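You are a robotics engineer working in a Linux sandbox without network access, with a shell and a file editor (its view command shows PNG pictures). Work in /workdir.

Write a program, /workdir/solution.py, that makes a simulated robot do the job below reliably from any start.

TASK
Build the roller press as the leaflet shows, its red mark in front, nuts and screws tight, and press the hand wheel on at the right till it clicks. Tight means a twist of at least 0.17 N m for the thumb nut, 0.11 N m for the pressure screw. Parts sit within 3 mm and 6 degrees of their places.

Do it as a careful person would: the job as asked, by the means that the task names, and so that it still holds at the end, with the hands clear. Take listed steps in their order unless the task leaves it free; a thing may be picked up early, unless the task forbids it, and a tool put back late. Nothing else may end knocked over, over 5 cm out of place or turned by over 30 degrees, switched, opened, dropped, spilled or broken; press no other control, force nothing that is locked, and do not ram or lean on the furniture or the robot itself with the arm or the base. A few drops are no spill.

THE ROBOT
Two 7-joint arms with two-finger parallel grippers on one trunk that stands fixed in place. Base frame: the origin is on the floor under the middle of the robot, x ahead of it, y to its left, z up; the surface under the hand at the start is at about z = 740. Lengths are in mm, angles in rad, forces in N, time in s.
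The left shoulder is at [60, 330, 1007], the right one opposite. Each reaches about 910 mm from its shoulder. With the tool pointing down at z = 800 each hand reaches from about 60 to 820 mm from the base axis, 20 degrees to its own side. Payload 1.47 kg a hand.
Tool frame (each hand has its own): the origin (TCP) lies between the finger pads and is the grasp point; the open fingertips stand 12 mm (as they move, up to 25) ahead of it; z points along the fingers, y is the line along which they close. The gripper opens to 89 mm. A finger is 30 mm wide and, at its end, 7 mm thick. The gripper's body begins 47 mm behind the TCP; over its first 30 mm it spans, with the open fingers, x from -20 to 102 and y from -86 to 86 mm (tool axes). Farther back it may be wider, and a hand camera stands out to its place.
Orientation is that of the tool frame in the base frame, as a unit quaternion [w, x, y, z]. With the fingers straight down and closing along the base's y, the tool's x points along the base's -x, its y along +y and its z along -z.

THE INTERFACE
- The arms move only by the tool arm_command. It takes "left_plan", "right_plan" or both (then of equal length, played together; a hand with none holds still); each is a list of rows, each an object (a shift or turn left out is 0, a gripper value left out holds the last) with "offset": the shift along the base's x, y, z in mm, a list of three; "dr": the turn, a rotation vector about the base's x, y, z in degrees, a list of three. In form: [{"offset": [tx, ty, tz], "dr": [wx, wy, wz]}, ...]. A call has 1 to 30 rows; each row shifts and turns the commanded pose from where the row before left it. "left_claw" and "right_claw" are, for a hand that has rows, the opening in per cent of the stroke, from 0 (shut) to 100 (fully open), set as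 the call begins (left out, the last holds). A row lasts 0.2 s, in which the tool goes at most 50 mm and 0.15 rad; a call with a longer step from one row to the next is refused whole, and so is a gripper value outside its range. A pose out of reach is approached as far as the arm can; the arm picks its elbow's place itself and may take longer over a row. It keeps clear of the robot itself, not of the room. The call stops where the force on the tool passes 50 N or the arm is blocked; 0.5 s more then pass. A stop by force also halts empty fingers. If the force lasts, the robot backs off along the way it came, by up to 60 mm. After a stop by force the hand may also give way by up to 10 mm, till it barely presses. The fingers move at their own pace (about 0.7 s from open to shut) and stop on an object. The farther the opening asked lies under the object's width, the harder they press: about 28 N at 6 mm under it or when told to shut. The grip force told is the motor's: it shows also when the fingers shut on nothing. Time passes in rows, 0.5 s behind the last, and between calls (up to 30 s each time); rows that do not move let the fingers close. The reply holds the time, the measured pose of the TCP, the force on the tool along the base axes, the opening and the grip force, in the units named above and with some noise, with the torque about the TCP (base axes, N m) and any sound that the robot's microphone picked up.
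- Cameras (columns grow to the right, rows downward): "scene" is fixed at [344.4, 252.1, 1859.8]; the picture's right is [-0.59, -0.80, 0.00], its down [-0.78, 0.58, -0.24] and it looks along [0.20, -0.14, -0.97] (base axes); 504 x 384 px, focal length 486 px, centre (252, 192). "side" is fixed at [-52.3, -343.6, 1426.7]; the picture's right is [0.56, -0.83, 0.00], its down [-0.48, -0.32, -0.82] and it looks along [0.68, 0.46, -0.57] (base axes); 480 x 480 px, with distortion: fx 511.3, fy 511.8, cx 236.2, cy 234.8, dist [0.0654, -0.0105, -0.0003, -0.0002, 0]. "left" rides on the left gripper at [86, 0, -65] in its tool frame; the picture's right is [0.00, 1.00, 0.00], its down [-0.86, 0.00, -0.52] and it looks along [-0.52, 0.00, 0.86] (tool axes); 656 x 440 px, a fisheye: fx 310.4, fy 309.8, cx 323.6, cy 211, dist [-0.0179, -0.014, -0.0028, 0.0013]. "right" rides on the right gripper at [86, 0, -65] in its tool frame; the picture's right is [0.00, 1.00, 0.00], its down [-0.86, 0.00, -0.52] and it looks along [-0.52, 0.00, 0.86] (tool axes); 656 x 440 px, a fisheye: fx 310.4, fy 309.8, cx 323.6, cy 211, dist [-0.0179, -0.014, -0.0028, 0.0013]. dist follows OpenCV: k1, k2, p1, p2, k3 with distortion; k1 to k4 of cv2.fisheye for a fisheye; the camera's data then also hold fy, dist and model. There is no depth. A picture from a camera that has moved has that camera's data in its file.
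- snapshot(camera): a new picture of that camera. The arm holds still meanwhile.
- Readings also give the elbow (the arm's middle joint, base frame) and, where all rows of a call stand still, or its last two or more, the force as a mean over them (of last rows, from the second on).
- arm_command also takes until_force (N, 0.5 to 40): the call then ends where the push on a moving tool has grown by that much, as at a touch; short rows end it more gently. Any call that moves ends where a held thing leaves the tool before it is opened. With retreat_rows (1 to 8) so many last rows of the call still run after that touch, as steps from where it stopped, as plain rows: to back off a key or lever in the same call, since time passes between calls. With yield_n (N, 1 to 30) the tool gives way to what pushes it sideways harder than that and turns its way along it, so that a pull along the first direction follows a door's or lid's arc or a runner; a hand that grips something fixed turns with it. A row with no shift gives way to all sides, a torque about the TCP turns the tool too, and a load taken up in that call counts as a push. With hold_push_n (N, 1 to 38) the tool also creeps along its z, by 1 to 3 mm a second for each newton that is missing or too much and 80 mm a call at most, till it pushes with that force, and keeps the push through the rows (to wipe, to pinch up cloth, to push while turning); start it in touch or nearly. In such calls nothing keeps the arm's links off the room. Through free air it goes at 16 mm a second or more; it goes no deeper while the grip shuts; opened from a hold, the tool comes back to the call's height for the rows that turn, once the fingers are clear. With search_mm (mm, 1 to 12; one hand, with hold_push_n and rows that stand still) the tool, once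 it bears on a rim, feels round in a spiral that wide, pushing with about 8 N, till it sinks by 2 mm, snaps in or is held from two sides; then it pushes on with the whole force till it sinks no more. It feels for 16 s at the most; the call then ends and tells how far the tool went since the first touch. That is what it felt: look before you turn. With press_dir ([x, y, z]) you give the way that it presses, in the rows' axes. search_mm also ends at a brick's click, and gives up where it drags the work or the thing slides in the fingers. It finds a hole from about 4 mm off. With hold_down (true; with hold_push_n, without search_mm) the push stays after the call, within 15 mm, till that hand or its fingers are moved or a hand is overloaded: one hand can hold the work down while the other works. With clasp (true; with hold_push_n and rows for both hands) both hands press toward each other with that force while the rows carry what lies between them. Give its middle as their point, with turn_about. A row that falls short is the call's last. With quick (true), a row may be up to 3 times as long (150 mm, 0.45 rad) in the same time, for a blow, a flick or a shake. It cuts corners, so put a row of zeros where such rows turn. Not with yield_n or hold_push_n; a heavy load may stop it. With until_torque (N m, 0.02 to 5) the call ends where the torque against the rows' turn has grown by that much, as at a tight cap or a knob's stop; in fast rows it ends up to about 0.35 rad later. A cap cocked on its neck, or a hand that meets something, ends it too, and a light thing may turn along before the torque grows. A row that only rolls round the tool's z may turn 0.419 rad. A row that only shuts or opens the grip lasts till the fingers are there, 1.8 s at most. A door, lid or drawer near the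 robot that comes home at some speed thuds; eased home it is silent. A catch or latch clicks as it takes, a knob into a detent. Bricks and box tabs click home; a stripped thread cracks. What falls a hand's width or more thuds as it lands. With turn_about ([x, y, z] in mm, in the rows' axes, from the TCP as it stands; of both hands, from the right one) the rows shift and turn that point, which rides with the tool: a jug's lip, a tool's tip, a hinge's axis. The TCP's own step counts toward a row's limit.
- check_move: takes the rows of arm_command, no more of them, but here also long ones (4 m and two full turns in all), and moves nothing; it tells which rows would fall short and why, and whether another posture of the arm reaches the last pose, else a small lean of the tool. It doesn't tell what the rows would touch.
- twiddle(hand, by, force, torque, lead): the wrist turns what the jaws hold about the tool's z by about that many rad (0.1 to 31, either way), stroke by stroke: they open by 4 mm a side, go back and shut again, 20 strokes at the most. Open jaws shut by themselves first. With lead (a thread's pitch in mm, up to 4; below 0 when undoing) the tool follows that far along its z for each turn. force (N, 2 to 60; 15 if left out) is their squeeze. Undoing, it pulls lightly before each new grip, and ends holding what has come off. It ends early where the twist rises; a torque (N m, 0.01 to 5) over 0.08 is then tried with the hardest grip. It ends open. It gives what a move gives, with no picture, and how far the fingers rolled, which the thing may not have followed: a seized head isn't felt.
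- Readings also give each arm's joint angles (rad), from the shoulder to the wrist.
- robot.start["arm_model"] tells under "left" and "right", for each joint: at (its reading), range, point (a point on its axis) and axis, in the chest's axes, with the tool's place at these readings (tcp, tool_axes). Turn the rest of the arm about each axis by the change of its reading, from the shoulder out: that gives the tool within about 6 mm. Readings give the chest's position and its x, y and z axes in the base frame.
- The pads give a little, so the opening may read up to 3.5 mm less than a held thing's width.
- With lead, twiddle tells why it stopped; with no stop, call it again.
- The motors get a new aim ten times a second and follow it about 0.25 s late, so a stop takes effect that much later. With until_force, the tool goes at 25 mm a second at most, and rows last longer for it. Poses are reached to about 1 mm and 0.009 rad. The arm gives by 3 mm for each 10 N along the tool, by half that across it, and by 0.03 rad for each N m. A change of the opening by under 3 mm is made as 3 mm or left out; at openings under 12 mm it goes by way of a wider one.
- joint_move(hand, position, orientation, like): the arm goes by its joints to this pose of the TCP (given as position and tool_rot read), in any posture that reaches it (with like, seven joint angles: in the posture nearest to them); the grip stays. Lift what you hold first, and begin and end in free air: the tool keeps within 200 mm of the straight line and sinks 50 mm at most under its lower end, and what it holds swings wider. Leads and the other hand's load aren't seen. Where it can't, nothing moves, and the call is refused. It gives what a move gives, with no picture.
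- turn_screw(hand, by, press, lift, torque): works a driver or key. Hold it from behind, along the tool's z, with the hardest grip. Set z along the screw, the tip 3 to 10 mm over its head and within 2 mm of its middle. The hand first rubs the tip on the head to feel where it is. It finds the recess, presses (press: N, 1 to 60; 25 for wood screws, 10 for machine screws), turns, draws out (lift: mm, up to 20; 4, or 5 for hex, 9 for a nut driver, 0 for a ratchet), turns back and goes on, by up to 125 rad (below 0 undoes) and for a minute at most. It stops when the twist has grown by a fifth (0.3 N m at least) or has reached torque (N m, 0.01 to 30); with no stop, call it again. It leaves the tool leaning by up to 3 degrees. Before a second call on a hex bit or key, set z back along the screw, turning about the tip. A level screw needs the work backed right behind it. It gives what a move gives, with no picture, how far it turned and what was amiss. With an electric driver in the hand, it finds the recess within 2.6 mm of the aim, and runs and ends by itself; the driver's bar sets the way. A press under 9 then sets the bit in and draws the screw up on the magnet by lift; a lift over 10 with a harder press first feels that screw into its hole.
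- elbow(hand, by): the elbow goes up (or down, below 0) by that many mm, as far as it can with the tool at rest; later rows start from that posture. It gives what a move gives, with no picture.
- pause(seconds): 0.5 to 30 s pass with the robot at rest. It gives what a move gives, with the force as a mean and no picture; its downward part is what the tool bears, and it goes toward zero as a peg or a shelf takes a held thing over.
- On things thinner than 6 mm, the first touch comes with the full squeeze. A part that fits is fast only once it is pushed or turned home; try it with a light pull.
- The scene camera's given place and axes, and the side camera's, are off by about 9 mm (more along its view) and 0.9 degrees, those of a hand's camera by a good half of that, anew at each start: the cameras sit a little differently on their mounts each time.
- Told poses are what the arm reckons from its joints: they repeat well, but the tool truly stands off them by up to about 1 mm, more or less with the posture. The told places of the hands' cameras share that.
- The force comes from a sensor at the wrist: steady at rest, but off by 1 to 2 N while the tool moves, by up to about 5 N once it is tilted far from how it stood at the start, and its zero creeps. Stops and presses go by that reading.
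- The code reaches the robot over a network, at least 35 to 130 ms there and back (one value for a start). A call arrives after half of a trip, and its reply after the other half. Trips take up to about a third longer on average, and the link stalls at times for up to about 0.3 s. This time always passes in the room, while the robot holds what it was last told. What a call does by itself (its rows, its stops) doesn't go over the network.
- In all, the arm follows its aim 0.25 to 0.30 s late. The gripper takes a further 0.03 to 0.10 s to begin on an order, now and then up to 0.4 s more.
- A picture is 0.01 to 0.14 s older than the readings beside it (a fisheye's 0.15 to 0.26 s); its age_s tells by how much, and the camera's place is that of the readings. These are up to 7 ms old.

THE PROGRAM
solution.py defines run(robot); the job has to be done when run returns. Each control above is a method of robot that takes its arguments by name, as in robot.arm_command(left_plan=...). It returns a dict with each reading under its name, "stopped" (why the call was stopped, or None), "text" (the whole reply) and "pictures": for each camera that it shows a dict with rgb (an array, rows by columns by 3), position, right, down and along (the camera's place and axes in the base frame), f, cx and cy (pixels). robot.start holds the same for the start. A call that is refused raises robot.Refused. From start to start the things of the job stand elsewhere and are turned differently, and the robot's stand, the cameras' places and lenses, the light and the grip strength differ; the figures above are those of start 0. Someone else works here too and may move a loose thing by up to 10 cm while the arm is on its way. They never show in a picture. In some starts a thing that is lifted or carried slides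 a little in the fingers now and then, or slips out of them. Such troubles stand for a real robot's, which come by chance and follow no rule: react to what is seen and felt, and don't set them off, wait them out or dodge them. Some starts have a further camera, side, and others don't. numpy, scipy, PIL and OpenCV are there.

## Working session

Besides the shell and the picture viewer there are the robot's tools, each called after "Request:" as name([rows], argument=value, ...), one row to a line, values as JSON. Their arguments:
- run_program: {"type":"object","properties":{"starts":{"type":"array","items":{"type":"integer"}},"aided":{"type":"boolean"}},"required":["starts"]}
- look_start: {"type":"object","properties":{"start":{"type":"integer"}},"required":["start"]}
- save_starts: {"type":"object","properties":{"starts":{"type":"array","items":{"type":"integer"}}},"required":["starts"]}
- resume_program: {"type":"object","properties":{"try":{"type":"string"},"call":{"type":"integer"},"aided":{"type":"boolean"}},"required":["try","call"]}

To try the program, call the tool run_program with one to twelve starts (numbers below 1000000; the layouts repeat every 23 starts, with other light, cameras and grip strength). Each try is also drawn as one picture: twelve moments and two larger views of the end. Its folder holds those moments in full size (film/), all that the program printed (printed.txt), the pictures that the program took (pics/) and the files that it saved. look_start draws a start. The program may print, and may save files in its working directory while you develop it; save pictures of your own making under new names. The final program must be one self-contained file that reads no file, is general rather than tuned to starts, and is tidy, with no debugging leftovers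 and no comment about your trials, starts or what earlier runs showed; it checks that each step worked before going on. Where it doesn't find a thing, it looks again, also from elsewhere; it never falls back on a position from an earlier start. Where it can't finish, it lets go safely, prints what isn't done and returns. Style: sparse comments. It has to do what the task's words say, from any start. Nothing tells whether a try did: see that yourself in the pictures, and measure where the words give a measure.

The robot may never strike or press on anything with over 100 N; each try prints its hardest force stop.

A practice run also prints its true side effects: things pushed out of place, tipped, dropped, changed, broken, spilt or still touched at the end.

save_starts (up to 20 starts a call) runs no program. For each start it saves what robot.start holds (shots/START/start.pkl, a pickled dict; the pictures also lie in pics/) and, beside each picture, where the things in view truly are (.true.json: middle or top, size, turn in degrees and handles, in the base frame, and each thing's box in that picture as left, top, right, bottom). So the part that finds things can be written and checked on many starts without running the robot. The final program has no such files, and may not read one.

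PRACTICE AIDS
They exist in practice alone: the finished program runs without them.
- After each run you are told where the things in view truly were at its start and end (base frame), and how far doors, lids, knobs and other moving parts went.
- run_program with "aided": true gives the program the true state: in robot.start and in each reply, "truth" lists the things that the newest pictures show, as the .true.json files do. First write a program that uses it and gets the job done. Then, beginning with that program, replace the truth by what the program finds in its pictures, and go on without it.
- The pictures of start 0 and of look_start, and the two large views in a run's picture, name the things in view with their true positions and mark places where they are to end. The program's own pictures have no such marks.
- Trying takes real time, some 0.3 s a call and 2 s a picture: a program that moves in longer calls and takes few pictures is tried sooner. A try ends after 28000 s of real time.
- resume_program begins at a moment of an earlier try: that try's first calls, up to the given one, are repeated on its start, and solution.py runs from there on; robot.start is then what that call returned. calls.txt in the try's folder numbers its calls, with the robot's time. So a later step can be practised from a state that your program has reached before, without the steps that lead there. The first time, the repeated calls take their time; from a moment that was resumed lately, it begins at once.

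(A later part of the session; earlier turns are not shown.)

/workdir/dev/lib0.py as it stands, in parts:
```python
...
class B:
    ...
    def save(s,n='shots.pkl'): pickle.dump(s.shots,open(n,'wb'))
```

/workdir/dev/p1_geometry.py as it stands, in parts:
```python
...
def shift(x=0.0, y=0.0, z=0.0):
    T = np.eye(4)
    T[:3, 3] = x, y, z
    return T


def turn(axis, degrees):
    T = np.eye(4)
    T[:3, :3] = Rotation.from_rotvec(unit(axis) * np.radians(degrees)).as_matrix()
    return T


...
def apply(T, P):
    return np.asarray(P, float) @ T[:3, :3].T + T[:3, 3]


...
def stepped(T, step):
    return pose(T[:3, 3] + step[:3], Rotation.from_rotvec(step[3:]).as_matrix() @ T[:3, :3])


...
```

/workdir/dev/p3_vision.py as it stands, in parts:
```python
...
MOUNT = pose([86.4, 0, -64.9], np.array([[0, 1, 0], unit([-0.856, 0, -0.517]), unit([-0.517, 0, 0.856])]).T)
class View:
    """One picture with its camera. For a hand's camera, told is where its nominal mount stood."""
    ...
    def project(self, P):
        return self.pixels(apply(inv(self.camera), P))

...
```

```bash
cd /workdir/dev && cat p1_geometry.py p3_vision.py p4_kin.py
```

```text
"""Builds the roller press: finds each part by fitting its model to the hand cameras' pictures, then sets it in by feel."""
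import itertools

import cv2
import numpy as np
from scipy import ndimage
from scipy.spatial.transform import Rotation

# ---------------------------------------------------------------- frames

X, Y, Z = np.eye(3)


def unit(v):
    v = np.asarray(v, float)
    return v / (np.linalg.norm(v, axis=-1, keepdims=True) + 1e-12)


def shift(x=0.0, y=0.0, z=0.0):
    T = np.eye(4)
    T[:3, 3] = x, y, z
    return T


def turn(axis, degrees):
    T = np.eye(4)
    T[:3, :3] = Rotation.from_rotvec(unit(axis) * np.radians(degrees)).as_matrix()
    return T


def pose(position, R):
    T = np.eye(4)
    T[:3, :3], T[:3, 3] = R[:3, :3], position
    return T


def inv(T):
    return pose(-T[:3, :3].T @ T[:3, 3], T[:3, :3].T)


def apply(T, P):
    return np.asarray(P, float) @ T[:3, :3].T + T[:3, 3]


def moved(T, by):
    return shift(*by) @ T


def rotvec(A, B):
    """The turn from B to A about the base axes, in rad."""
    return Rotation.from_matrix(A[:3, :3] @ B[:3, :3].T).as_rotvec()


def stepped(T, step):
    return pose(T[:3, 3] + step[:3], Rotation.from_rotvec(step[3:]).as_matrix() @ T[:3, :3])


def angle(a, b):
    return float(np.degrees(np.arccos(np.clip(unit(a) @ unit(b), -1, 1))))


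def yaw_of(T):
    return float(np.degrees(np.arctan2(T[1, 0], T[0, 0])))


def wrap(degrees, period=360):
    return (degrees + period / 2) % period - period / 2


def dist(a, b):
    return float(np.linalg.norm(np.asarray(a) - np.asarray(b)))


def flat(x, y, z, yaw):
    return shift(x, y, z) @ turn(Z, yaw)


# ---------------------------------------------------------------- shapes

def line_points(a, b, step):
    n = max(1, int(round(dist(a, b) / step)))
    return a + np.outer((np.arange(n) + 0.5) / n, b - a), np.tile(unit(b - a), (n, 1))


def ring_points(centre, axis, radius, step):
    a = np.linspace(0, 2 * np.pi, max(12, int(2 * np.pi * radius / step)), endpoint=False)
    e1, e2 = np.eye(3)[(axis + 1) % 3], np.eye(3)[(axis + 2) % 3]
    return (np.asarray(centre, float) + radius * (np.outer(np.cos(a), e1) + np.outer(np.sin(a), e2)),
            np.outer(-np.sin(a), e1) + np.outer(np.cos(a), e2))


class Prism:
    """A convex outline, given in the two other axes in their order, drawn out along one axis."""

    def __init__(self, outline, axis, lo, hi):
        others = [i for i in range(3) if i != axis]
        self.ends = np.zeros((2, len(outline), 3))
        self.ends[:, :, others] = outline
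        self.ends[0, :, axis], self.ends[1, :, axis] = min(lo, hi), max(lo, hi)
        A, e = self.ends[0], np.eye(3)[axis]
        n = unit(np.cross(np.roll(A, -1, 0) - A, e))
        n *= np.sign(np.sum(n * (A - A.mean(0)), 1))[:, None]
        self.n = np.vstack([n, e, -e])
        self.d = np.r_[np.sum(n * A, 1), max(lo, hi), -min(lo, hi)]

    def edges(self, step):
        A, B = self.ends
        pairs = [*zip(A, np.roll(A, -1, 0)), *zip(B, np.roll(B, -1, 0)), *zip(A, B)]
        return [line_points(a, b, step) for a, b in pairs]


def box(x, y, z):
    return Prism([(x[0], y[0]), (x[1], y[0]), (x[1], y[1]), (x[0], y[1])], 2, *z)


class Cylinder(Prism):
    def __init__(self, radius, axis, lo, hi, at=(0, 0)):
        a = np.arange(16) * np.pi / 8
        super().__init__(np.c_[np.cos(a), np.sin(a)] * radius + at, axis, lo, hi)
        self.radius, self.axis, self.centres = radius, axis, self.ends.mean(1)

    def edges(self, step):
        return [ring_points(c, self.axis, self.radius, step) for c in self.centres]

    def limbs(self, eye, step):
        P, tangent = line_points(*self.centres, step)
        w = eye - P[0]
        w[self.axis] = 0
        c = self.radius / max(np.linalg.norm(w), 1e-6)
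        if c > 0.5:
            return []
        side = np.cross(tangent[0], unit(w)) * np.sqrt(1 - c * c)
        return [(P + self.radius * (c * unit(w) + s * side), tangent) for s in (-1, 1)]


class Shape:
    """A union of convex solids with its edges; marks are further edges drawn on its faces."""

    def __init__(self, solids, marks=(), step=2.0):
        self.solids, self.step = solids, step
        self.n, self.d = np.vstack([s.n for s in solids]), np.concatenate([s.d for s in solids])
        self.first = np.cumsum([0] + [len(s.d) for s in solids[:-1]])
        corners = np.vstack([s.ends.reshape(-1, 3) for s in solids])
        self.lo, self.hi = corners.min(0), corners.max(0)
        self.centre, self.radius = (self.lo + self.hi) / 2, dist(self.lo, self.hi) / 2
        P, tangent = map(np.vstack, zip(*[e for s in solids for e in s.edges(step)]))
        e1 = unit(np.cross(tangent, [0.53, 0.31, 0.79]))
        e2 = np.cross(tangent, e1)
        filled = np.mean([self.depth(P + 0.6 * (np.cos(a) * e1 + np.sin(a) * e2)) < 0
                          for a in np.arange(48) * np.pi / 24 + 0.01], 0)
        keep = (abs(filled - 0.5) > 0.04) & (filled < 0.9)
        self.points = np.vstack([P[keep], *[m[0] for m in marks]])
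        self.tangents = np.vstack([tangent[keep], *[m[1] for m in marks]])

    def depth(self, P):
        """About the distance of points from the surface, below 0 inside."""
        return np.maximum.reduceat(P @ self.n.T - self.d, self.first, 1).min(1)

    def entry(self, eye, rays):
        """Where along eye + t * ray the shape is first met; inf if it is not."""
        den = rays @ self.n.T
        den[abs(den) < 1e-9] = 1e-9
        t = (self.d - self.n @ eye) / den
        enter = np.maximum.reduceat(np.where(den < 0, t, -np.inf), self.first, 1)
        leave = np.minimum.reduceat(np.where(den > 0, t, np.inf), self.first, 1)
        return np.where((enter < leave) & (leave > 0), enter, np.inf).min(1)

    def hides(self, eye, P):
        rays = P - eye
        length = np.linalg.norm(rays, axis=1)
        rays = rays / length[:, None]
        close = np.linalg.norm(np.cross(self.centre - eye, rays), axis=1) < self.radius
        hidden = np.zeros(len(P), bool)
        if close.any():
            hidden[close] = self.entry(eye, rays[close]) < length[close] - 0.8
        return hidden

    def outline(self, eye):
        """Edge points and their directions as seen from eye."""
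        limbs = [e for s in self.solids if isinstance(s, Cylinder) for e in s.limbs(eye, self.step)]
        P, tangent = map(np.vstack, zip((self.points, self.tangents), *limbs))
        seen = ~self.hides(eye, P)
        return P[seen], tangent[seen]


def rectangle(x, y, z, step=2.0):
    c = np.array([(x[0], y[0], z), (x[1], y[0], z), (x[1], y[1], z), (x[0], y[1], z)], float)
    return [line_points(a, b, step) for a, b in zip(c, np.roll(c, -1, 0))]


# ---------------------------------------------------------------- pictures and model fitting

MOUNT = pose([86.4, 0, -64.9], np.array([[0, 1, 0], unit([-0.856, 0, -0.517]), unit([-0.517, 0, 0.856])]).T)


class View:
    """One picture with its camera. For a hand's camera, told is where its nominal mount stood."""

    def __init__(self, picture, mount=MOUNT, gripper=None):
        self.data, self.rgb, self.gripper, self.mount = picture, picture["rgb"], gripper, mount
        u, _, vt = np.linalg.svd(np.array([picture["right"], picture["down"], picture["along"]]).T)
        self.tool = pose(picture["position"], u @ vt) @ inv(MOUNT)
        self.fisheye = picture.get("model") == "fisheye"
        self.smooth = cv2.GaussianBlur(self.rgb.astype(np.float32), (0, 0), 0.7)

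    @property
    def camera(self):
        return self.tool @ self.mount

    @property
    def eye(self):
        return self.camera[:3, 3]

    def pixels(self, Q):
        p = self.data
        x, y, z = Q[..., 0], Q[..., 1], Q[..., 2]
        if self.fisheye:
            k, r = p["dist"], np.hypot(x, y) + 1e-9
            t = np.arctan2(r, z)
            t2 = t * t
            s = t * (1 + t2 * (k[0] + t2 * (k[1] + t2 * (k[2] + t2 * k[3])))) / r
        else:
            s = 1 / z
        return np.stack([p["cx"] + p["f"] * x * s, p["cy"] + p.get("fy", p["f"]) * y * s], -1)

    def project(self, P):
        return self.pixels(apply(inv(self.camera), P))

    def rays(self, uv):
        p = self.data
        x, y = (uv[..., 0] - p["cx"]) / p["f"], (uv[..., 1] - p["cy"]) / p.get("fy", p["f"])
        if self.fisheye:
            k, r = p["dist"], np.hypot(x, y) + 1e-9
            t = r
            for _ in range(8):
                t2 = t * t
                t = r / (1 + t2 * (k[0] + t2 * (k[1] + t2 * (k[2] + t2 * k[3]))))
            d = np.stack([x / r * np.sin(t), y / r * np.sin(t), np.cos(t)], -1)
        else:
            d = unit(np.stack([x, y, np.ones_like(x)], -1))
        return d @ self.camera[:3, :3].T

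    def inside(self, uv, margin=4):
        h, w = self.rgb.shape[:2]
        ok = (uv[..., 0] > margin) & (uv[..., 0] < w - 1 - margin) & (uv[..., 1] > margin) & (uv[..., 1] < h - 1 - margin)
        if self.fisheye:
            ok &= np.hypot(uv[..., 0] - self.data["cx"], uv[..., 1] - self.data["cy"]) < 318 - margin
        return ok

    def sample(self, uv, image=None):
        image = self.smooth if image is None else image
        grid = np.asarray(uv, np.float32).reshape(-1, 2)
        n = len(grid)
        grid = np.vstack([grid, np.zeros((-n % 1024 + 1024, 2), np.float32)]).reshape(-1, 1024, 2)
        values = cv2.remap(image, grid, None, cv2.INTER_LINEAR, borderMode=cv2.BORDER_REPLICATE)
        return values.reshape(-1, *image.shape[2:])[:n].reshape(*uv.shape[:-1], *image.shape[2:])

    def clear(self, P, others=()):
        """Which points lie in the picture with neither the fingers nor other parts before them."""
        seen = self.inside(self.project(P))
        blockers = [(p.shape, p.pose) for p in others] + ([(self.gripper, self.tool)] if self.gripper else [])
        for shape, T in blockers:
            if seen.any():
                back = inv(T)
                seen[seen] = ~shape.hides(apply(back, self.eye), apply(back, P[seen]))
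        return seen

    def outline(self, shape, T, others=()):
        """The visible edge points of a shape: in its own frame, in pixels, and their normals in the picture."""
        local, tangent = shape.outline(apply(inv(T), self.eye))
        seen = self.clear(apply(T, local), others)
        local, tangent = local[seen], tangent[seen]
        uv = self.project(apply(T, local))
        d = self.project(apply(T, local + 0.1 * tangent)) - uv
        length = np.linalg.norm(d, axis=1)
        keep = length > 0.3 * np.median(length) if len(d) else np.zeros(0, bool)
        return local[keep], uv[keep], unit(d[keep])[:, ::-1] * [1, -1]

    def edges_near(self, uv, normal, reach):
        """For each point, how far along its normal the most telling edge lies, and that edge's weight."""
        s = np.arange(-reach - 1.5, reach + 1.6, 0.5)
        along = normal[:, ::-1] * [1, -1]
        line = uv[:, None] + s[:, None] * normal[:, None]
        left, middle, right = (self.sample(line + k * along[:, None]) for k in (-1, 0, 1))
        profile = (left + middle + right) / 3
        across = np.linalg.norm(profile[:, 2:] - profile[:, :-2], axis=2)
        lengthwise = np.linalg.norm(right - left, axis=2)[:, 1:-1] / 2
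        strength = across / (np.linalg.norm(profile[:, 1:-1], axis=2) * 0.02 + 1.6)
        a, b, c = across[:, :-2], across[:, 1:-1], across[:, 2:]
        weight = np.clip(strength[:, 1:-1] - 0.7, 0, None)
        weight = weight / (weight + 1.5) * ((b >= a) & (b > c) & (b > 1.6 * lengthwise[:, 1:-1]))
        offset = s[2:-2] + 0.25 * np.clip((a - c) / np.minimum(a - 2 * b + c, -1e-6), -1, 1)
        best = np.argmax(weight * np.exp(-0.5 * (offset / (0.6 * reach)) ** 2), 1)
        rows = np.arange(len(uv))
        return offset[rows, best], weight[rows, best]


class Match:
    """A shape's edge points paired with the edges found near them in one view."""

    def __init__(self, view, shape, T, others, reach):
        self.view = view
        self.local, uv, self.normal = view.outline(shape, T, others)
        self.offset, self.weight = view.edges_near(uv, self.normal, reach) if len(uv) else (np.zeros(0), np.zeros(0))
        self.target = uv + self.offset[:, None] * self.normal

    def rows(self, T, scale):
        """Weighted misses in pixels, and their rates for a step of the shape and for one of the camera."""
        camera = self.view.camera
        P = apply(T, self.local)
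        Q = apply(inv(camera), P)
        uv = self.view.pixels(Q)
        miss = np.sum((self.target - uv) * self.normal, 1)
        g = np.stack([np.sum((self.view.pixels(Q + 0.01 * e) - uv) * self.normal, 1) for e in np.eye(3)], 1) * 100
        g = g @ camera[:3, :3].T
        w = np.sqrt(self.weight) * np.clip(1 - (miss / scale) ** 2, 0, None)
        g = g * w[:, None]
        return miss * w, np.c_[g, np.cross(P - T[:3, 3], g)], -np.c_[g, np.cross(P - camera[:3, 3], g)]

    def agreeing(self):
        return float(np.sum(np.minimum(1, 2.5 * self.weight) * np.exp(-0.5 * (self.offset / 0.9) ** 2)))


def both(R):
    return np.kron(np.eye(2), R[:3, :3])


def prior_rows(T, T0, spread, axes):
    W = np.diag(1 / np.r_[spread[:3], np.radians(spread[3:])]) @ both(axes).T
    return W @ np.r_[T0[:3, 3] - T[:3, 3], rotvec(T0, T)], W


def fit(views, shape, start, spread, others=(), reaches=(6, 4, 3, 2, 2), axes=None, expected=None):
    """Fits a shape's pose to edges. spread: how far (mm, degrees, about axes) it may lie from the expected pose.
    Gives the pose, the share of its visible edges that were found, and their number."""
    T, expected = start, start if expected is None else expected
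    axes = expected if axes is None else axes
    for reach in reaches:
        matches = [m for m in (Match(v, shape, T, others, reach) for v in views) if len(m.local)]
        if not matches:
            return start, 0.0, 0
        for scale in (2.0, 1.2, 0.9):
            rows = [m.rows(T, scale * reach)[:2] for m in matches] + [prior_rows(T, expected, np.array(spread, float), axes)]
            r, J = np.concatenate([r[0] for r in rows]), np.vstack([r[1] for r in rows])
            T = stepped(T, np.linalg.solve(J.T @ J, J.T @ r))
    matches = [Match(v, shape, T, others, 2) for v in views]
    count = sum(len(m.local) for m in matches)
    return T, sum(m.agreeing() for m in matches) / max(count, 1), count


# ---------------------------------------------------------------- the arms

DOWN = np.diag([-1.0, 1.0, -1.0, 1.0])


def skew(a):
    return np.array([[0, -a[2], a[1]], [a[2], 0, -a[0]], [-a[1], a[0], 0]])


class Kinematics:
    """One arm's chain, to tell which tool poses it reaches with its elbow up."""

    def __init__(self, model, chest):
        self.at, self.limits = np.array(model["at"]), np.array(model["range"])
        self.points, self.axes = apply(chest, model["point"]), unit(model["axis"]) @ chest[:3, :3].T
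        self.tool = chest @ pose(model["tcp"], Rotation.from_matrix(np.array(model["tool_axes"]).T).as_matrix())
        self.skews = [(skew(a), skew(a) @ skew(a)) for a in self.axes]
        self.shoulder = self.points[0]
        self.ahead = unit(self.forward(np.array([0, 0.3, 0, 1.8, 0, 1.2, 0]))[0][:2, 3] - self.shoulder[:2])

    def forward(self, q):
        R, t = np.eye(3), np.zeros(3)
        points, axes = np.zeros((7, 3)), np.zeros((7, 3))
        for i, (a, (K, K2)) in enumerate(zip(q - self.at, self.skews)):
            points[i], axes[i] = R @ self.points[i] + t, R @ self.axes[i]
            R = R @ (np.eye(3) + np.sin(a) * K + (1 - np.cos(a)) * K2)
            t = points[i] - R @ self.points[i]
        T = pose(t, R) @ self.tool
        return T, np.r_[np.cross(axes, T[:3, 3] - points).T, 200 * axes.T], axes

    def solve(self, T):
        """Joint angles for a pose, or None. The last joint may come out beyond its range: see room()."""
        wrist = T[:3, 3] - 247 * T[:3, 2] - self.shoulder
        if np.linalg.norm(wrist) > 730:
            return None
        heading = np.arctan2(wrist[1], wrist[0]) - np.arctan2(self.ahead[1], self.ahead[0])
        q = np.array([heading * self.axes[0, 2], 0.3, 0, 1.8, 0, 1.2, 0])
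        now, _, axes = self.forward(q)
        q[6] = rotvec(T, now) @ axes[6]
        for _ in range(25):
            now, J, _ = self.forward(q)
            miss = np.r_[T[:3, 3] - now[:3, 3], 200 * rotvec(T, now)]
            if np.linalg.norm(miss) < 0.5:
                q[6] = np.radians(wrap(np.degrees(q[6])))
                return q if np.all((q[:6] > self.limits[:6, 0] + 0.1) & (q[:6] < self.limits[:6, 1] - 0.1)) else None
            J = np.delete(J, 2, 1)
            step = np.linalg.solve(J.T @ J + 20 * np.eye(6), J.T @ miss)
            q += np.insert(step * min(1, 0.5 / abs(step).max()), 2, 0)
        return None

    def room(self, q):
        """How far (rad) a posture is from the stretched elbow and from the ends of the last joint."""
        return -1.0 if q is None else min(q[3] - 0.62, self.limits[6, 1] - abs(q[6]))
```

```bash
cd /workdir/dev && cat shapes.py meas.py dims.json; cat ../tr.py
```

```text
from p1_geometry import *
D0=dict(
 base=dict(t=12,su=29,sv=63.5,sr=3,m0=-91,m1=-77,mw=25,top=126),
 cheek=dict(w=14.5,po=42,fl=18,sh=42,nu=70,nw=4,nd=34,cw=3,ch=6,nc=2,nh=2,hr=3.5,hu=29,t=9,L=84,top=92),
 bearing=dict(b=14,fi=9.5,uw=5.5,ud=11,cw=3,ch=5,L=18,W=13.5,top=24),
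 runner=dict(r=8,L=52,ar=3.5,E=72),
 roller=dict(r=16,L=52,ar=5,E=77),
 drive=dict(r=16,L=52,ar=5,E=77,E2=104,cr=7.5,c0=84,c1=87),
 bed=dict(t=8,pt=10,pu=66,pv=45,h0=80,hv=25,top=22,L=92,W=52.5),
 bridge=dict(hu=29,hr=3.5,cr=3,L=42,W=9,top=10),
 nut=dict(r=11,top=14,hr=3),
 screw=dict(r=13,h=14,L=40,sr=3),
 socket=dict(r=8,h=10,hr=3.5),
 wheel=dict(R=38,ri=30,t=6.5,hr=11,hl=11,br=5),
)
def mk(name,d):
    globals().update(d)
    g=type('g',(),d)
    if name=='base':
        return Shape([box((-95,95),(-85,85),(0,g.t))]+[Cylinder(g.sr,2,g.t,g.top,(a*g.su,b*g.sv)) for a in(-1,1) for b in(-1,1)],rectangle((g.m0,g.m1),(-g.mw,g.mw),g.t),3)
    if name=='cheek':
        S=[box((-g.L,g.L),(-g.t,g.t),(0,g.fl))]
        for s in(-1,1):
            for o in ([(g.w,0),(g.po,0),(g.po,g.top),(g.w+g.cw,g.top),(g.w,g.top-g.ch)],
                      [(g.w,0),(g.L,0),(g.L,g.nd),(g.w,g.nd)],
                      [(g.w,0),(g.nu-g.nw,0),(g.nu-g.nw,g.sh-g.nh),(g.nu-g.nw-g.nc,g.sh),(g.w,g.sh)],
                      [(g.L,0),(g.nu+g.nw,0),(g.nu+g.nw,g.sh-g.nh),(g.nu+g.nw+g.nc,g.sh),(g.L,g.sh)]):
                S.append(Prism(np.array(o)*[s,1],1,-g.t,g.t))
        return Shape(S,[ring_points((s*g.hu,0,g.top),2,g.hr,1) for s in(-1,1)])
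    if name=='bearing':
        S=[box((-g.b,g.b),(-g.W,g.W),(0,g.ud))]
        for s in(-1,1):
            S.append(Prism(np.array([(g.uw,0),(g.b,0),(g.b,g.top),(g.uw+g.cw,g.top),(g.uw,g.top-g.ch)])*[s,1],1,-g.W,g.W))
            S+=[box((s*g.b,s*g.L),(k*g.fi,k*g.W),(0,g.top)) for k in(-1,1)]
        return Shape(S,step=1.3)
    if name in('runner','roller'):
        return Shape([Cylinder(g.r,1,-g.L,g.L),Cylinder(g.ar,1,-g.E,g.E)])
    if name=='drive':
        return Shape([Cylinder(g.r,1,-g.L,g.L),Cylinder(g.ar,1,-g.E2,g.E),Cylinder(g.cr,1,-g.c1,-g.c0)])
    if name=='bed':
        return Shape([box((-g.L,g.L),(-g.W,g.W),(0,g.t)),box((-g.pu,g.pu),(-g.pv,g.pv),(0,g.pt))]+[box((s*g.h0,s*g.L),(-g.hv,g.hv),(0,g.top)) for s in(-1,1)],step=3)
    if name=='bridge':
        return Shape([box((-g.L,g.L),(-g.W,g.W),(0,g.top))],[ring_points((s*g.hu,0,g.top),2,g.hr if s else g.cr,1) for s in(-1,0,1)])
    if name=='nut':
        return Shape([Cylinder(g.r,2,0,g.top)],[ring_points((0,0,g.top),2,g.hr,1)],1.3)
    if name=='screw':
        return Shape([Cylinder(g.r,2,g.L,g.L+g.h),Cylinder(g.sr,2,0,g.L)],step=1.5)
    if name=='socket':
        return Shape([Cylinder(g.r,2,0,g.h)],[ring_points((0,0,g.h),2,g.hr,1)],1.3)
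    if name=='wheel':
        return Shape([Cylinder(g.R,1,-g.t,g.t),Cylinder(g.hr,1,-g.hl,g.hl)],[ring_points((0,s*y,0),1,r,1.5) for s in(-1,1) for y,r in((g.t,g.ri),(g.hl,g.br))])
import sys;sys.path.insert(0,'/workdir/dev')
from shapes import *
exec(open('/workdir/dev/p3_vision.py').read())
import pickle,json,os
from PIL import Image
np.set_printoptions(precision=2,suppress=True,linewidth=170)
def grip(w):
    q=np.linspace(0,.87,200);half=44.4+35.465*(np.cos(q)-1)-42.039*np.sin(q);adv=35.465*np.sin(q)+42.039*(np.cos(q)-1)
    tip=12+np.interp(-w/2,-half,adv);h=w/2
    S=[box((-20,45),(-90,90),(-120,-52))]
    for s in(-1,1):
        S+=[box((-17,17),(s*(h-1),s*(h+9)),(tip-45,tip+1)),box((-17,17),(s*h,s*(h+15)),(tip-45,tip-17)),box((-20,20),(s*(h-3),s*90),(-70,tip-41))]
    return Shape(S,step=10)
class P:
    def __init__(s,name,pose,spread): s.name=name;s.pose=pose;s.p0=pose;s.spread=np.array(spread,float)
    @property
    def shape(s): return SH[s.name]
def draw(v,parts,z=3,crop=None):
    im=cv2.resize(v.rgb,None,fx=z,fy=z,interpolation=cv2.INTER_CUBIC)
    im=(255*(im/255)**.7).astype('u1')
    for p in parts:
        _,uv,_=v.outline(p.shape,p.pose,[o for o in parts if o is not p])
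        for u in uv: cv2.circle(im,tuple(int(16*((c+.5)*z-.5)) for c in u),12,(255,0,255),-1,cv2.LINE_AA,4)
    if crop is not None:
        c=(v.project(np.array(crop[0],float))*z).astype(int);w,h=crop[1:]
        im=cv2.getRectSubPix(im,(w,h),(float(c[0]),float(c[1])))
    return im[::-1,::-1]
def bundle(views,parts,mounts,reaches,vs=(.5,.06),dims=None,verbose=True):
    keys=[(n,k) for n in (dims or {}) for k in dims[n]]
    np_,nv=len(parts),len(views);N=6*(np_+nv+2)+len(keys)
    for reach in reaches:
        M=[(i,j,Match(v,p.shape,p.pose,[o for o in parts if o is not p],reach)) for i,p in enumerate(parts) for j,v in enumerate(views) if v.inside(v.project(apply(p.pose,p.shape.centre)),-60) and dist(v.eye,p.pose[:3,3])<330]
        M=[m for m in M if len(m[2].local)>5]
        dJ={}
        for kk,(n,k) in enumerate(keys):
            s2=mk(n,dict(D[n],**{k:D[n][k]+.02}))
            for mi,(i,j,m) in enumerate(M):
                if parts[i].name!=n: continue
                eye=apply(inv(parts[i].pose),views[j].eye)
                def allp(s): return np.vstack([s.points]+[e[0] for c in s.solids if isinstance(c,Cylinder) for e in c.limbs(eye,s.step)])
                from scipy.spatial import cKDTree
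                B=allp(s2);d,ix=cKDTree(B).query(m.local)
                dJ[mi,kk]=np.where(d[:,None]<.05,(B[ix]-m.local)/.02,0)@parts[i].pose[:3,:3].T
        for scale in((2,1.2,.9) if not keys else (1.,)):
            H=np.zeros((N,N));g=np.zeros(N)
            def add(ix,J,r):
                H[np.ix_(ix,ix)]+=J.T@J;g[ix]+=J.T@r
            for mi,(i,j,m) in enumerate(M):
                r,Jp,Jc=m.rows(parts[i].pose,scale*reach);v=views[j];h=v.h
                ix=np.r_[6*i:6*i+6,6*(np_+j):6*(np_+j)+6,6*(np_+nv+h):6*(np_+nv+h)+6]
                Jt=Jc.copy();Jt[:,3:]+=np.cross(v.eye-v.tool[:3,3],Jc[:,:3])
                J=np.c_[Jp,Jt,Jc@both(v.tool)]
                for kk in range(len(keys)):
                    if (mi,kk) in dJ: ix=np.r_[ix,6*(np_+nv+2)+kk];J=np.c_[J,np.sum(Jp[:,:3]*dJ[mi,kk],1)]
                add(ix,J*.5,r*.5)
            for i,p in enumerate(parts):
                r,W=prior_rows(p.pose,p.p0,p.spread,np.eye(4) if p.name not in('bed',) else p.p0);add(np.arange(6*i,6*i+6),W,r)
            for j,v in enumerate(views):
                r,W=prior_rows(v.tool,v.t0,np.array([vs[0]]*3+[vs[1]]*3),np.eye(4));add(np.arange(6)+6*(np_+j),W,r)
            for h in(0,1):
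                r,W=prior_rows(mounts[h],MOUNT,np.array([4,4,4,.6,.6,.6]),np.eye(4));add(np.arange(6)+6*(np_+nv+h),W,r)
            for kk in range(len(keys)): H[N-1-kk,N-1-kk]+=1
            x=np.linalg.solve(H,g)
            for i,p in enumerate(parts): p.pose=stepped(p.pose,x[6*i:6*i+6])
            for h in(0,1): mounts[h]=stepped(mounts[h],x[6*(np_+nv+h):][:6])
            for j,v in enumerate(views): v.tool=stepped(v.tool,x[6*(np_+j):][:6]);v.mount=mounts[v.h]
        for kk,(n,k) in enumerate(keys): D[n][k]=round(D[n][k]+float(x[6*(np_+nv+2)+kk]),3)
        for n in (dims or {}): SH[n]=mk(n,D[n])
        if verbose: print(reach,'agree',round(sum(m[2].agreeing() for m in M)/sum(len(m[2].local) for m in M),3),[np.r_[m[:3,3]-MOUNT[:3,3],np.degrees(rotvec(m,MOUNT))] for m in mounts])
D=json.load(open('/workdir/dev/dims.json')) if os.path.exists('/workdir/dev/dims.json') else D0
SH={n:mk(n,d) for n,d in D.items()}
{"base": {"t": 13.51, "su": 29.083, "sv": 63.206, "sr": 2.755, "m0": -90.983, "m1": -78.705, "mw": 25.178, "top": 126}, "cheek": {"w": 14.02, "po": 42.017, "fl": 9.703, "sh": 41.911, "nu": 70.08, "nw": 3.68, "nd": 31.788, "cw": 1.944, "ch": 3.758, "nc": 1.782, "nh": 3.858, "hr": 3.312, "hu": 29.056, "t": 9.022, "L": 84, "top": 92}, "bearing": {"b": 13.588, "fi": 9.565, "uw": 5.34, "ud": 11.995, "cw": 3.057, "ch": 4.046, "L": 17.998, "W": 13.563, "top": 23.971}, "runner": {"r": 8, "L": 52.724, "ar": 1.006, "E": 72}, "roller": {"r": 16, "L": 47.183, "ar": 4.881, "E": 77}, "drive": {"r": 15.539, "L": 47.259, "ar": 4.997, "E": 76.291, "E2": 103.466, "cr": 8.804, "c0": 81.919, "c1": 84.925}, "bed": {"t": 5.335, "pt": 5.862, "pu": 66.198, "pv": 45.192, "h0": 80.208, "hv": 24.74, "top": 21.135, "L": 92, "W": 52.623}, "bridge": {"hu": 29.005, "hr": 3.301, "cr": 3.297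, "L": 42, "W": 9.02, "top": 10}, "nut": {"r": 10.709, "top": 13.942, "hr": 2.912}, "screw": {"r": 13.63, "h": 12.949, "L": 39.988, "sr": 2.84}, "socket": {"r": 8.931, "h": 9.519, "hr": 3.067}, "wheel": {"R": 37.897, "ri": 26.935, "t": 7.087, "hr": 10.988, "hl": 11.01, "br": 5.065}}import json,glob,sys
for s in range(23):
    seen={}
    fs=glob.glob(f'shots/{s}/pics/*.true.json')
    for f in fs:
        for t in json.load(open(f))['things']:
            seen[(t['name'],tuple(t['centre']))]=t
    print('---',s,len(fs))
    print(' | '.join(f"{k[0]} {[int(c) for c in k[1]]} y{int(t['yaw'])} t{t['tilt']}" for k,t in sorted(seen.items())))
```

```bash
cd /workdir && cat runs/008_start15/printed.txt | head -30; ls runs/008_start15/pics; sed -n '/def run/,$p' solution.py; python -c "
import pickle
from PIL import Image
import numpy as np
S=pickle.load(open('runs/008_start15/shots.pkl','rb'))
print(type(S),len(S)); print([ (type(s), s.keys() if hasattr(s,'keys') else len(s)) for s in S])
"
```

```text
right 2.3 None [ 0.7 -0.3 -0.2] [-0.   -0.12  0.    2.08 -0.    1.18 -1.57] [0.03, -0.115, -0.03, 2.072, -0.003, 1.185, -1.566]
left 4.1 None [ 0.   0.6 -0.5] [ 0.45  0.1   0.    2.04 -0.    1.01  0.45] [0.422, 0.099, 0.021, 2.033, -0.002, 1.014, 0.445]
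right 3.9 None [ 0.  -0.1  0. ] [0.17 0.02 0.   2.07 0.99 1.13 1.25] [0.084, 0.017, 0.086, 2.072, 0.993, 1.126, 1.25]
left 2.6 None [-0.1  0.3 -0.2] [ 0.45  0.1   0.    2.04 -0.    1.01 -1.13] [0.346, 0.096, 0.105, 2.039, -0.016, 1.007, -1.117]
left 4.5 None [ 0.6 -0.1  0.2] [ 0.45  0.1   0.    2.04 -0.    1.01  2.02] [0.457, 0.098, -0.012, 2.033, 0.0, 1.012, 2.016]
right 4.0 None [ 0.2 -0.4 -0.1] [-0.   -0.12  0.    2.08 -0.    1.18 -1.57] [0.033, -0.117, -0.031, 2.075, -0.005, 1.183, -1.567]
left 6.4 None [-0.1  0.1  0.3] [-0.3   0.34  0.    1.66 -0.    1.15 -2.92] [-0.319, 0.337, 0.016, 1.653, -0.002, 1.155, -2.923]
left 7.2 None [-0.1 -0.3 -0.1] [ 0.4   0.41  0.    1.55 -0.    1.18  2.85] [0.415, 0.408, -0.014, 1.552, 0.007, 1.18, 2.841]
time_s: 44.6
left_position: [599.9, 99.6, 949.9]
left_tool_rot: [0.0, 0.343, 0.939, 0.0]
left_contact_force: [-0.2, 0.1, -0.1]
left_mean force: [-0.1, 0.12, -0.04]
left_moment: [-0.01, -0.03, -0.01]
left_width: 28.8
left_finger_force: 0.0
left_joint angles: [0.415, 0.408, -0.014, 1.552, 0.007, 1.182, 2.841]
left_elbow: [211.1, 264.0, 1255.3]
right_position: [500.2, -330.2, 999.8]
right_tool_rot: [0.0, 0.707, 0.707, 0.0]
right_contact_force: [-0.1, -0.2, 0.0]
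right_mean force: [-0.12, -0.14, -0.04]
right_moment: [0.03, -0.02, 0.0]
right_width: 88.7
right_finger_force: 0.0
right_joint angles: [0.033, -0.117, -0.031, 2.075, -0.005, 1.183, -1.566]
right_elbow: [78.0, -331.0, 1304.0]
left joints allow a turn about the tool's z of: [6.283, -0.175]
chest position: [0.0, -0.1, 1007.0]
chest axes: [[1.0, 0.0, 0.0], [0.0, 1.0, 0.0], [0.0, 0.0, 1.0]]
000_left.json
000_left.png
000_right.json
000_right.png
000_scene.json
000_scene.png
000_side.json
000_side.png
010_right.json
010_right.png
014_right.json
014_right.png
018_right.json
018_right.png
def run(robot):
    np.set_printoptions(precision=2,suppress=True,linewidth=150)
    b=B(robot);d=robot.start
    K={h:Kinematics(d['arm_model'][h],pose(d['chest position'],np.array(d['chest axes']).T)) for h in('left','right')}
    def jm(h,T):
        q=K[h].solve(T);t=b.last['time_s']
        r=b.up(robot.joint_move(hand=h,position=list(T[:3,3]),orientation=list(Rotation.from_matrix(T[:3,:3]).as_quat(scalar_first=True)),like=list(q)))
        print(h,round(r['time_s']-t,1),r['stopped'],np.array(r[h+'_position'])-T[:3,3],q,r[h+'_joint angles'])
        b.up(robot.arm_command(**{h+'_plan':[{},{}]}))
    jm('right',shift(500,-330,1000)@turn(Z,-90)@DOWN)
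    jm('left',shift(500,120,930)@turn(Z,180)@DOWN)
    jm('right',shift(520,-90,1020)@turn(Z,90)@turn(Y,-50)@DOWN)
    b.up(robot.arm_command(left_plan=[{}],left_claw=32))
    b.snap('right','a')
    jm('left',shift(500,120,930)@turn(Z,90)@DOWN)
    b.snap('right','a')
    jm('left',shift(500,120,930)@turn(Z,270)@DOWN)
    b.snap('right','a')
    jm('right',shift(500,-330,1000)@turn(Z,-90)@DOWN)
    jm('left',shift(600,500,950)@turn(Z,30)@DOWN)
    jm('left',shift(600,100,950)@turn(Z,320)@DOWN)
    print(b.last['text'])
    b.save()
<class 'list'> 3
[(<class 'dict'>, dict_keys(['position', 'right', 'down', 'along', 'f', 'cx', 'cy', 'fy', 'dist', 'model', 'age_s', 'rgb', 'tag', 'cam', 'pose', 'truth'])), (<class 'dict'>, dict_keys(['position', 'right', 'down', 'along', 'f', 'cx', 'cy', 'fy', 'dist', 'model', 'age_s', 'rgb', 'tag', 'cam', 'pose', 'truth'])), (<class 'dict'>, dict_keys(['position', 'right', 'down', 'along', 'f', 'cx', 'cy', 'fy', 'dist', 'model', 'age_s', 'rgb', 'tag', 'cam', 'pose', 'truth']))]
```

View /workdir/runs/008_start15/film.png

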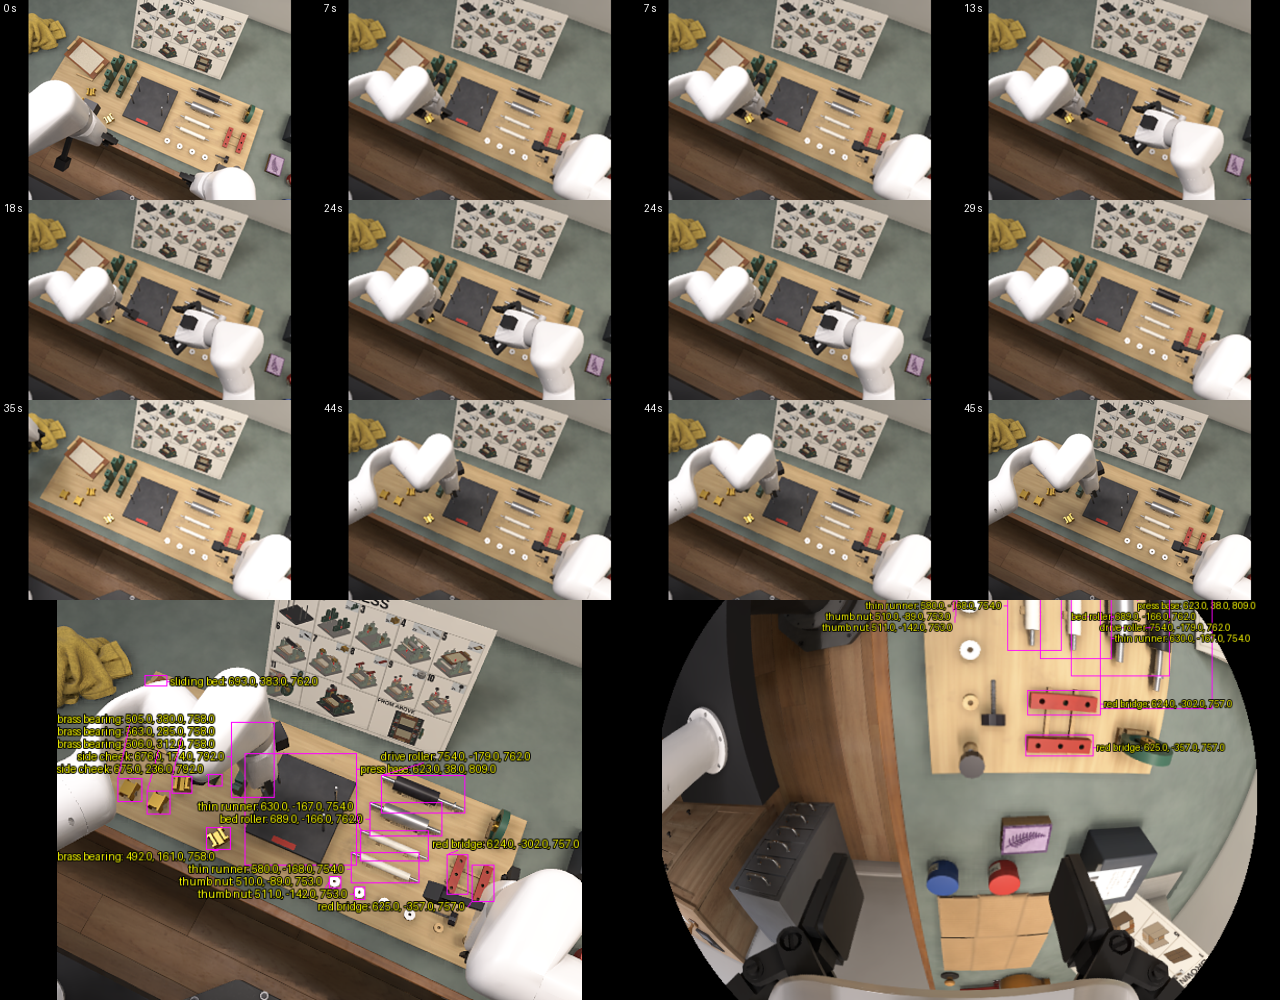

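```bash
cd /workdir/dev && cat > g1.py <<'E'
from meas import *
S=pickle.load(open('../runs/008_start15/shots.pkl','rb'))
mR=stepped(MOUNT,np.r_[7.37,1.29,-5.0,np.radians([0.56,-0.17,0.28])])
ims=[]
for s,yaw in zip(S,(180,90,270)):
    v=View(s,mR); T=shift(500,120,930)@turn(Z,yaw)@np.diag([-1.,1,-1,1])
    z=2
    im=cv2.resize(v.rgb,None,fx=z,fy=z,interpolation=cv2.INTER_CUBIC);im=(255*(im/255)**.55).astype('u1')
    # grid in the tool plane facing the camera
    for a in range(-120,121,20):
        for b in range(-200,41,20):
            p=(a,0,b) if yaw==180 else (0,a,b)
            u=v.project(apply(T,p))*z
            cv2.circle(im,tuple(int(c) for c in u),2,(255,0,255) if a and b else (255,255,0),-1)
    ims.append(im[::-1,::-1][:, 250:1050])
Image.fromarray(np.hstack(ims)).save('../a.png')
E
python g1.py
```

```text
(no output)
```

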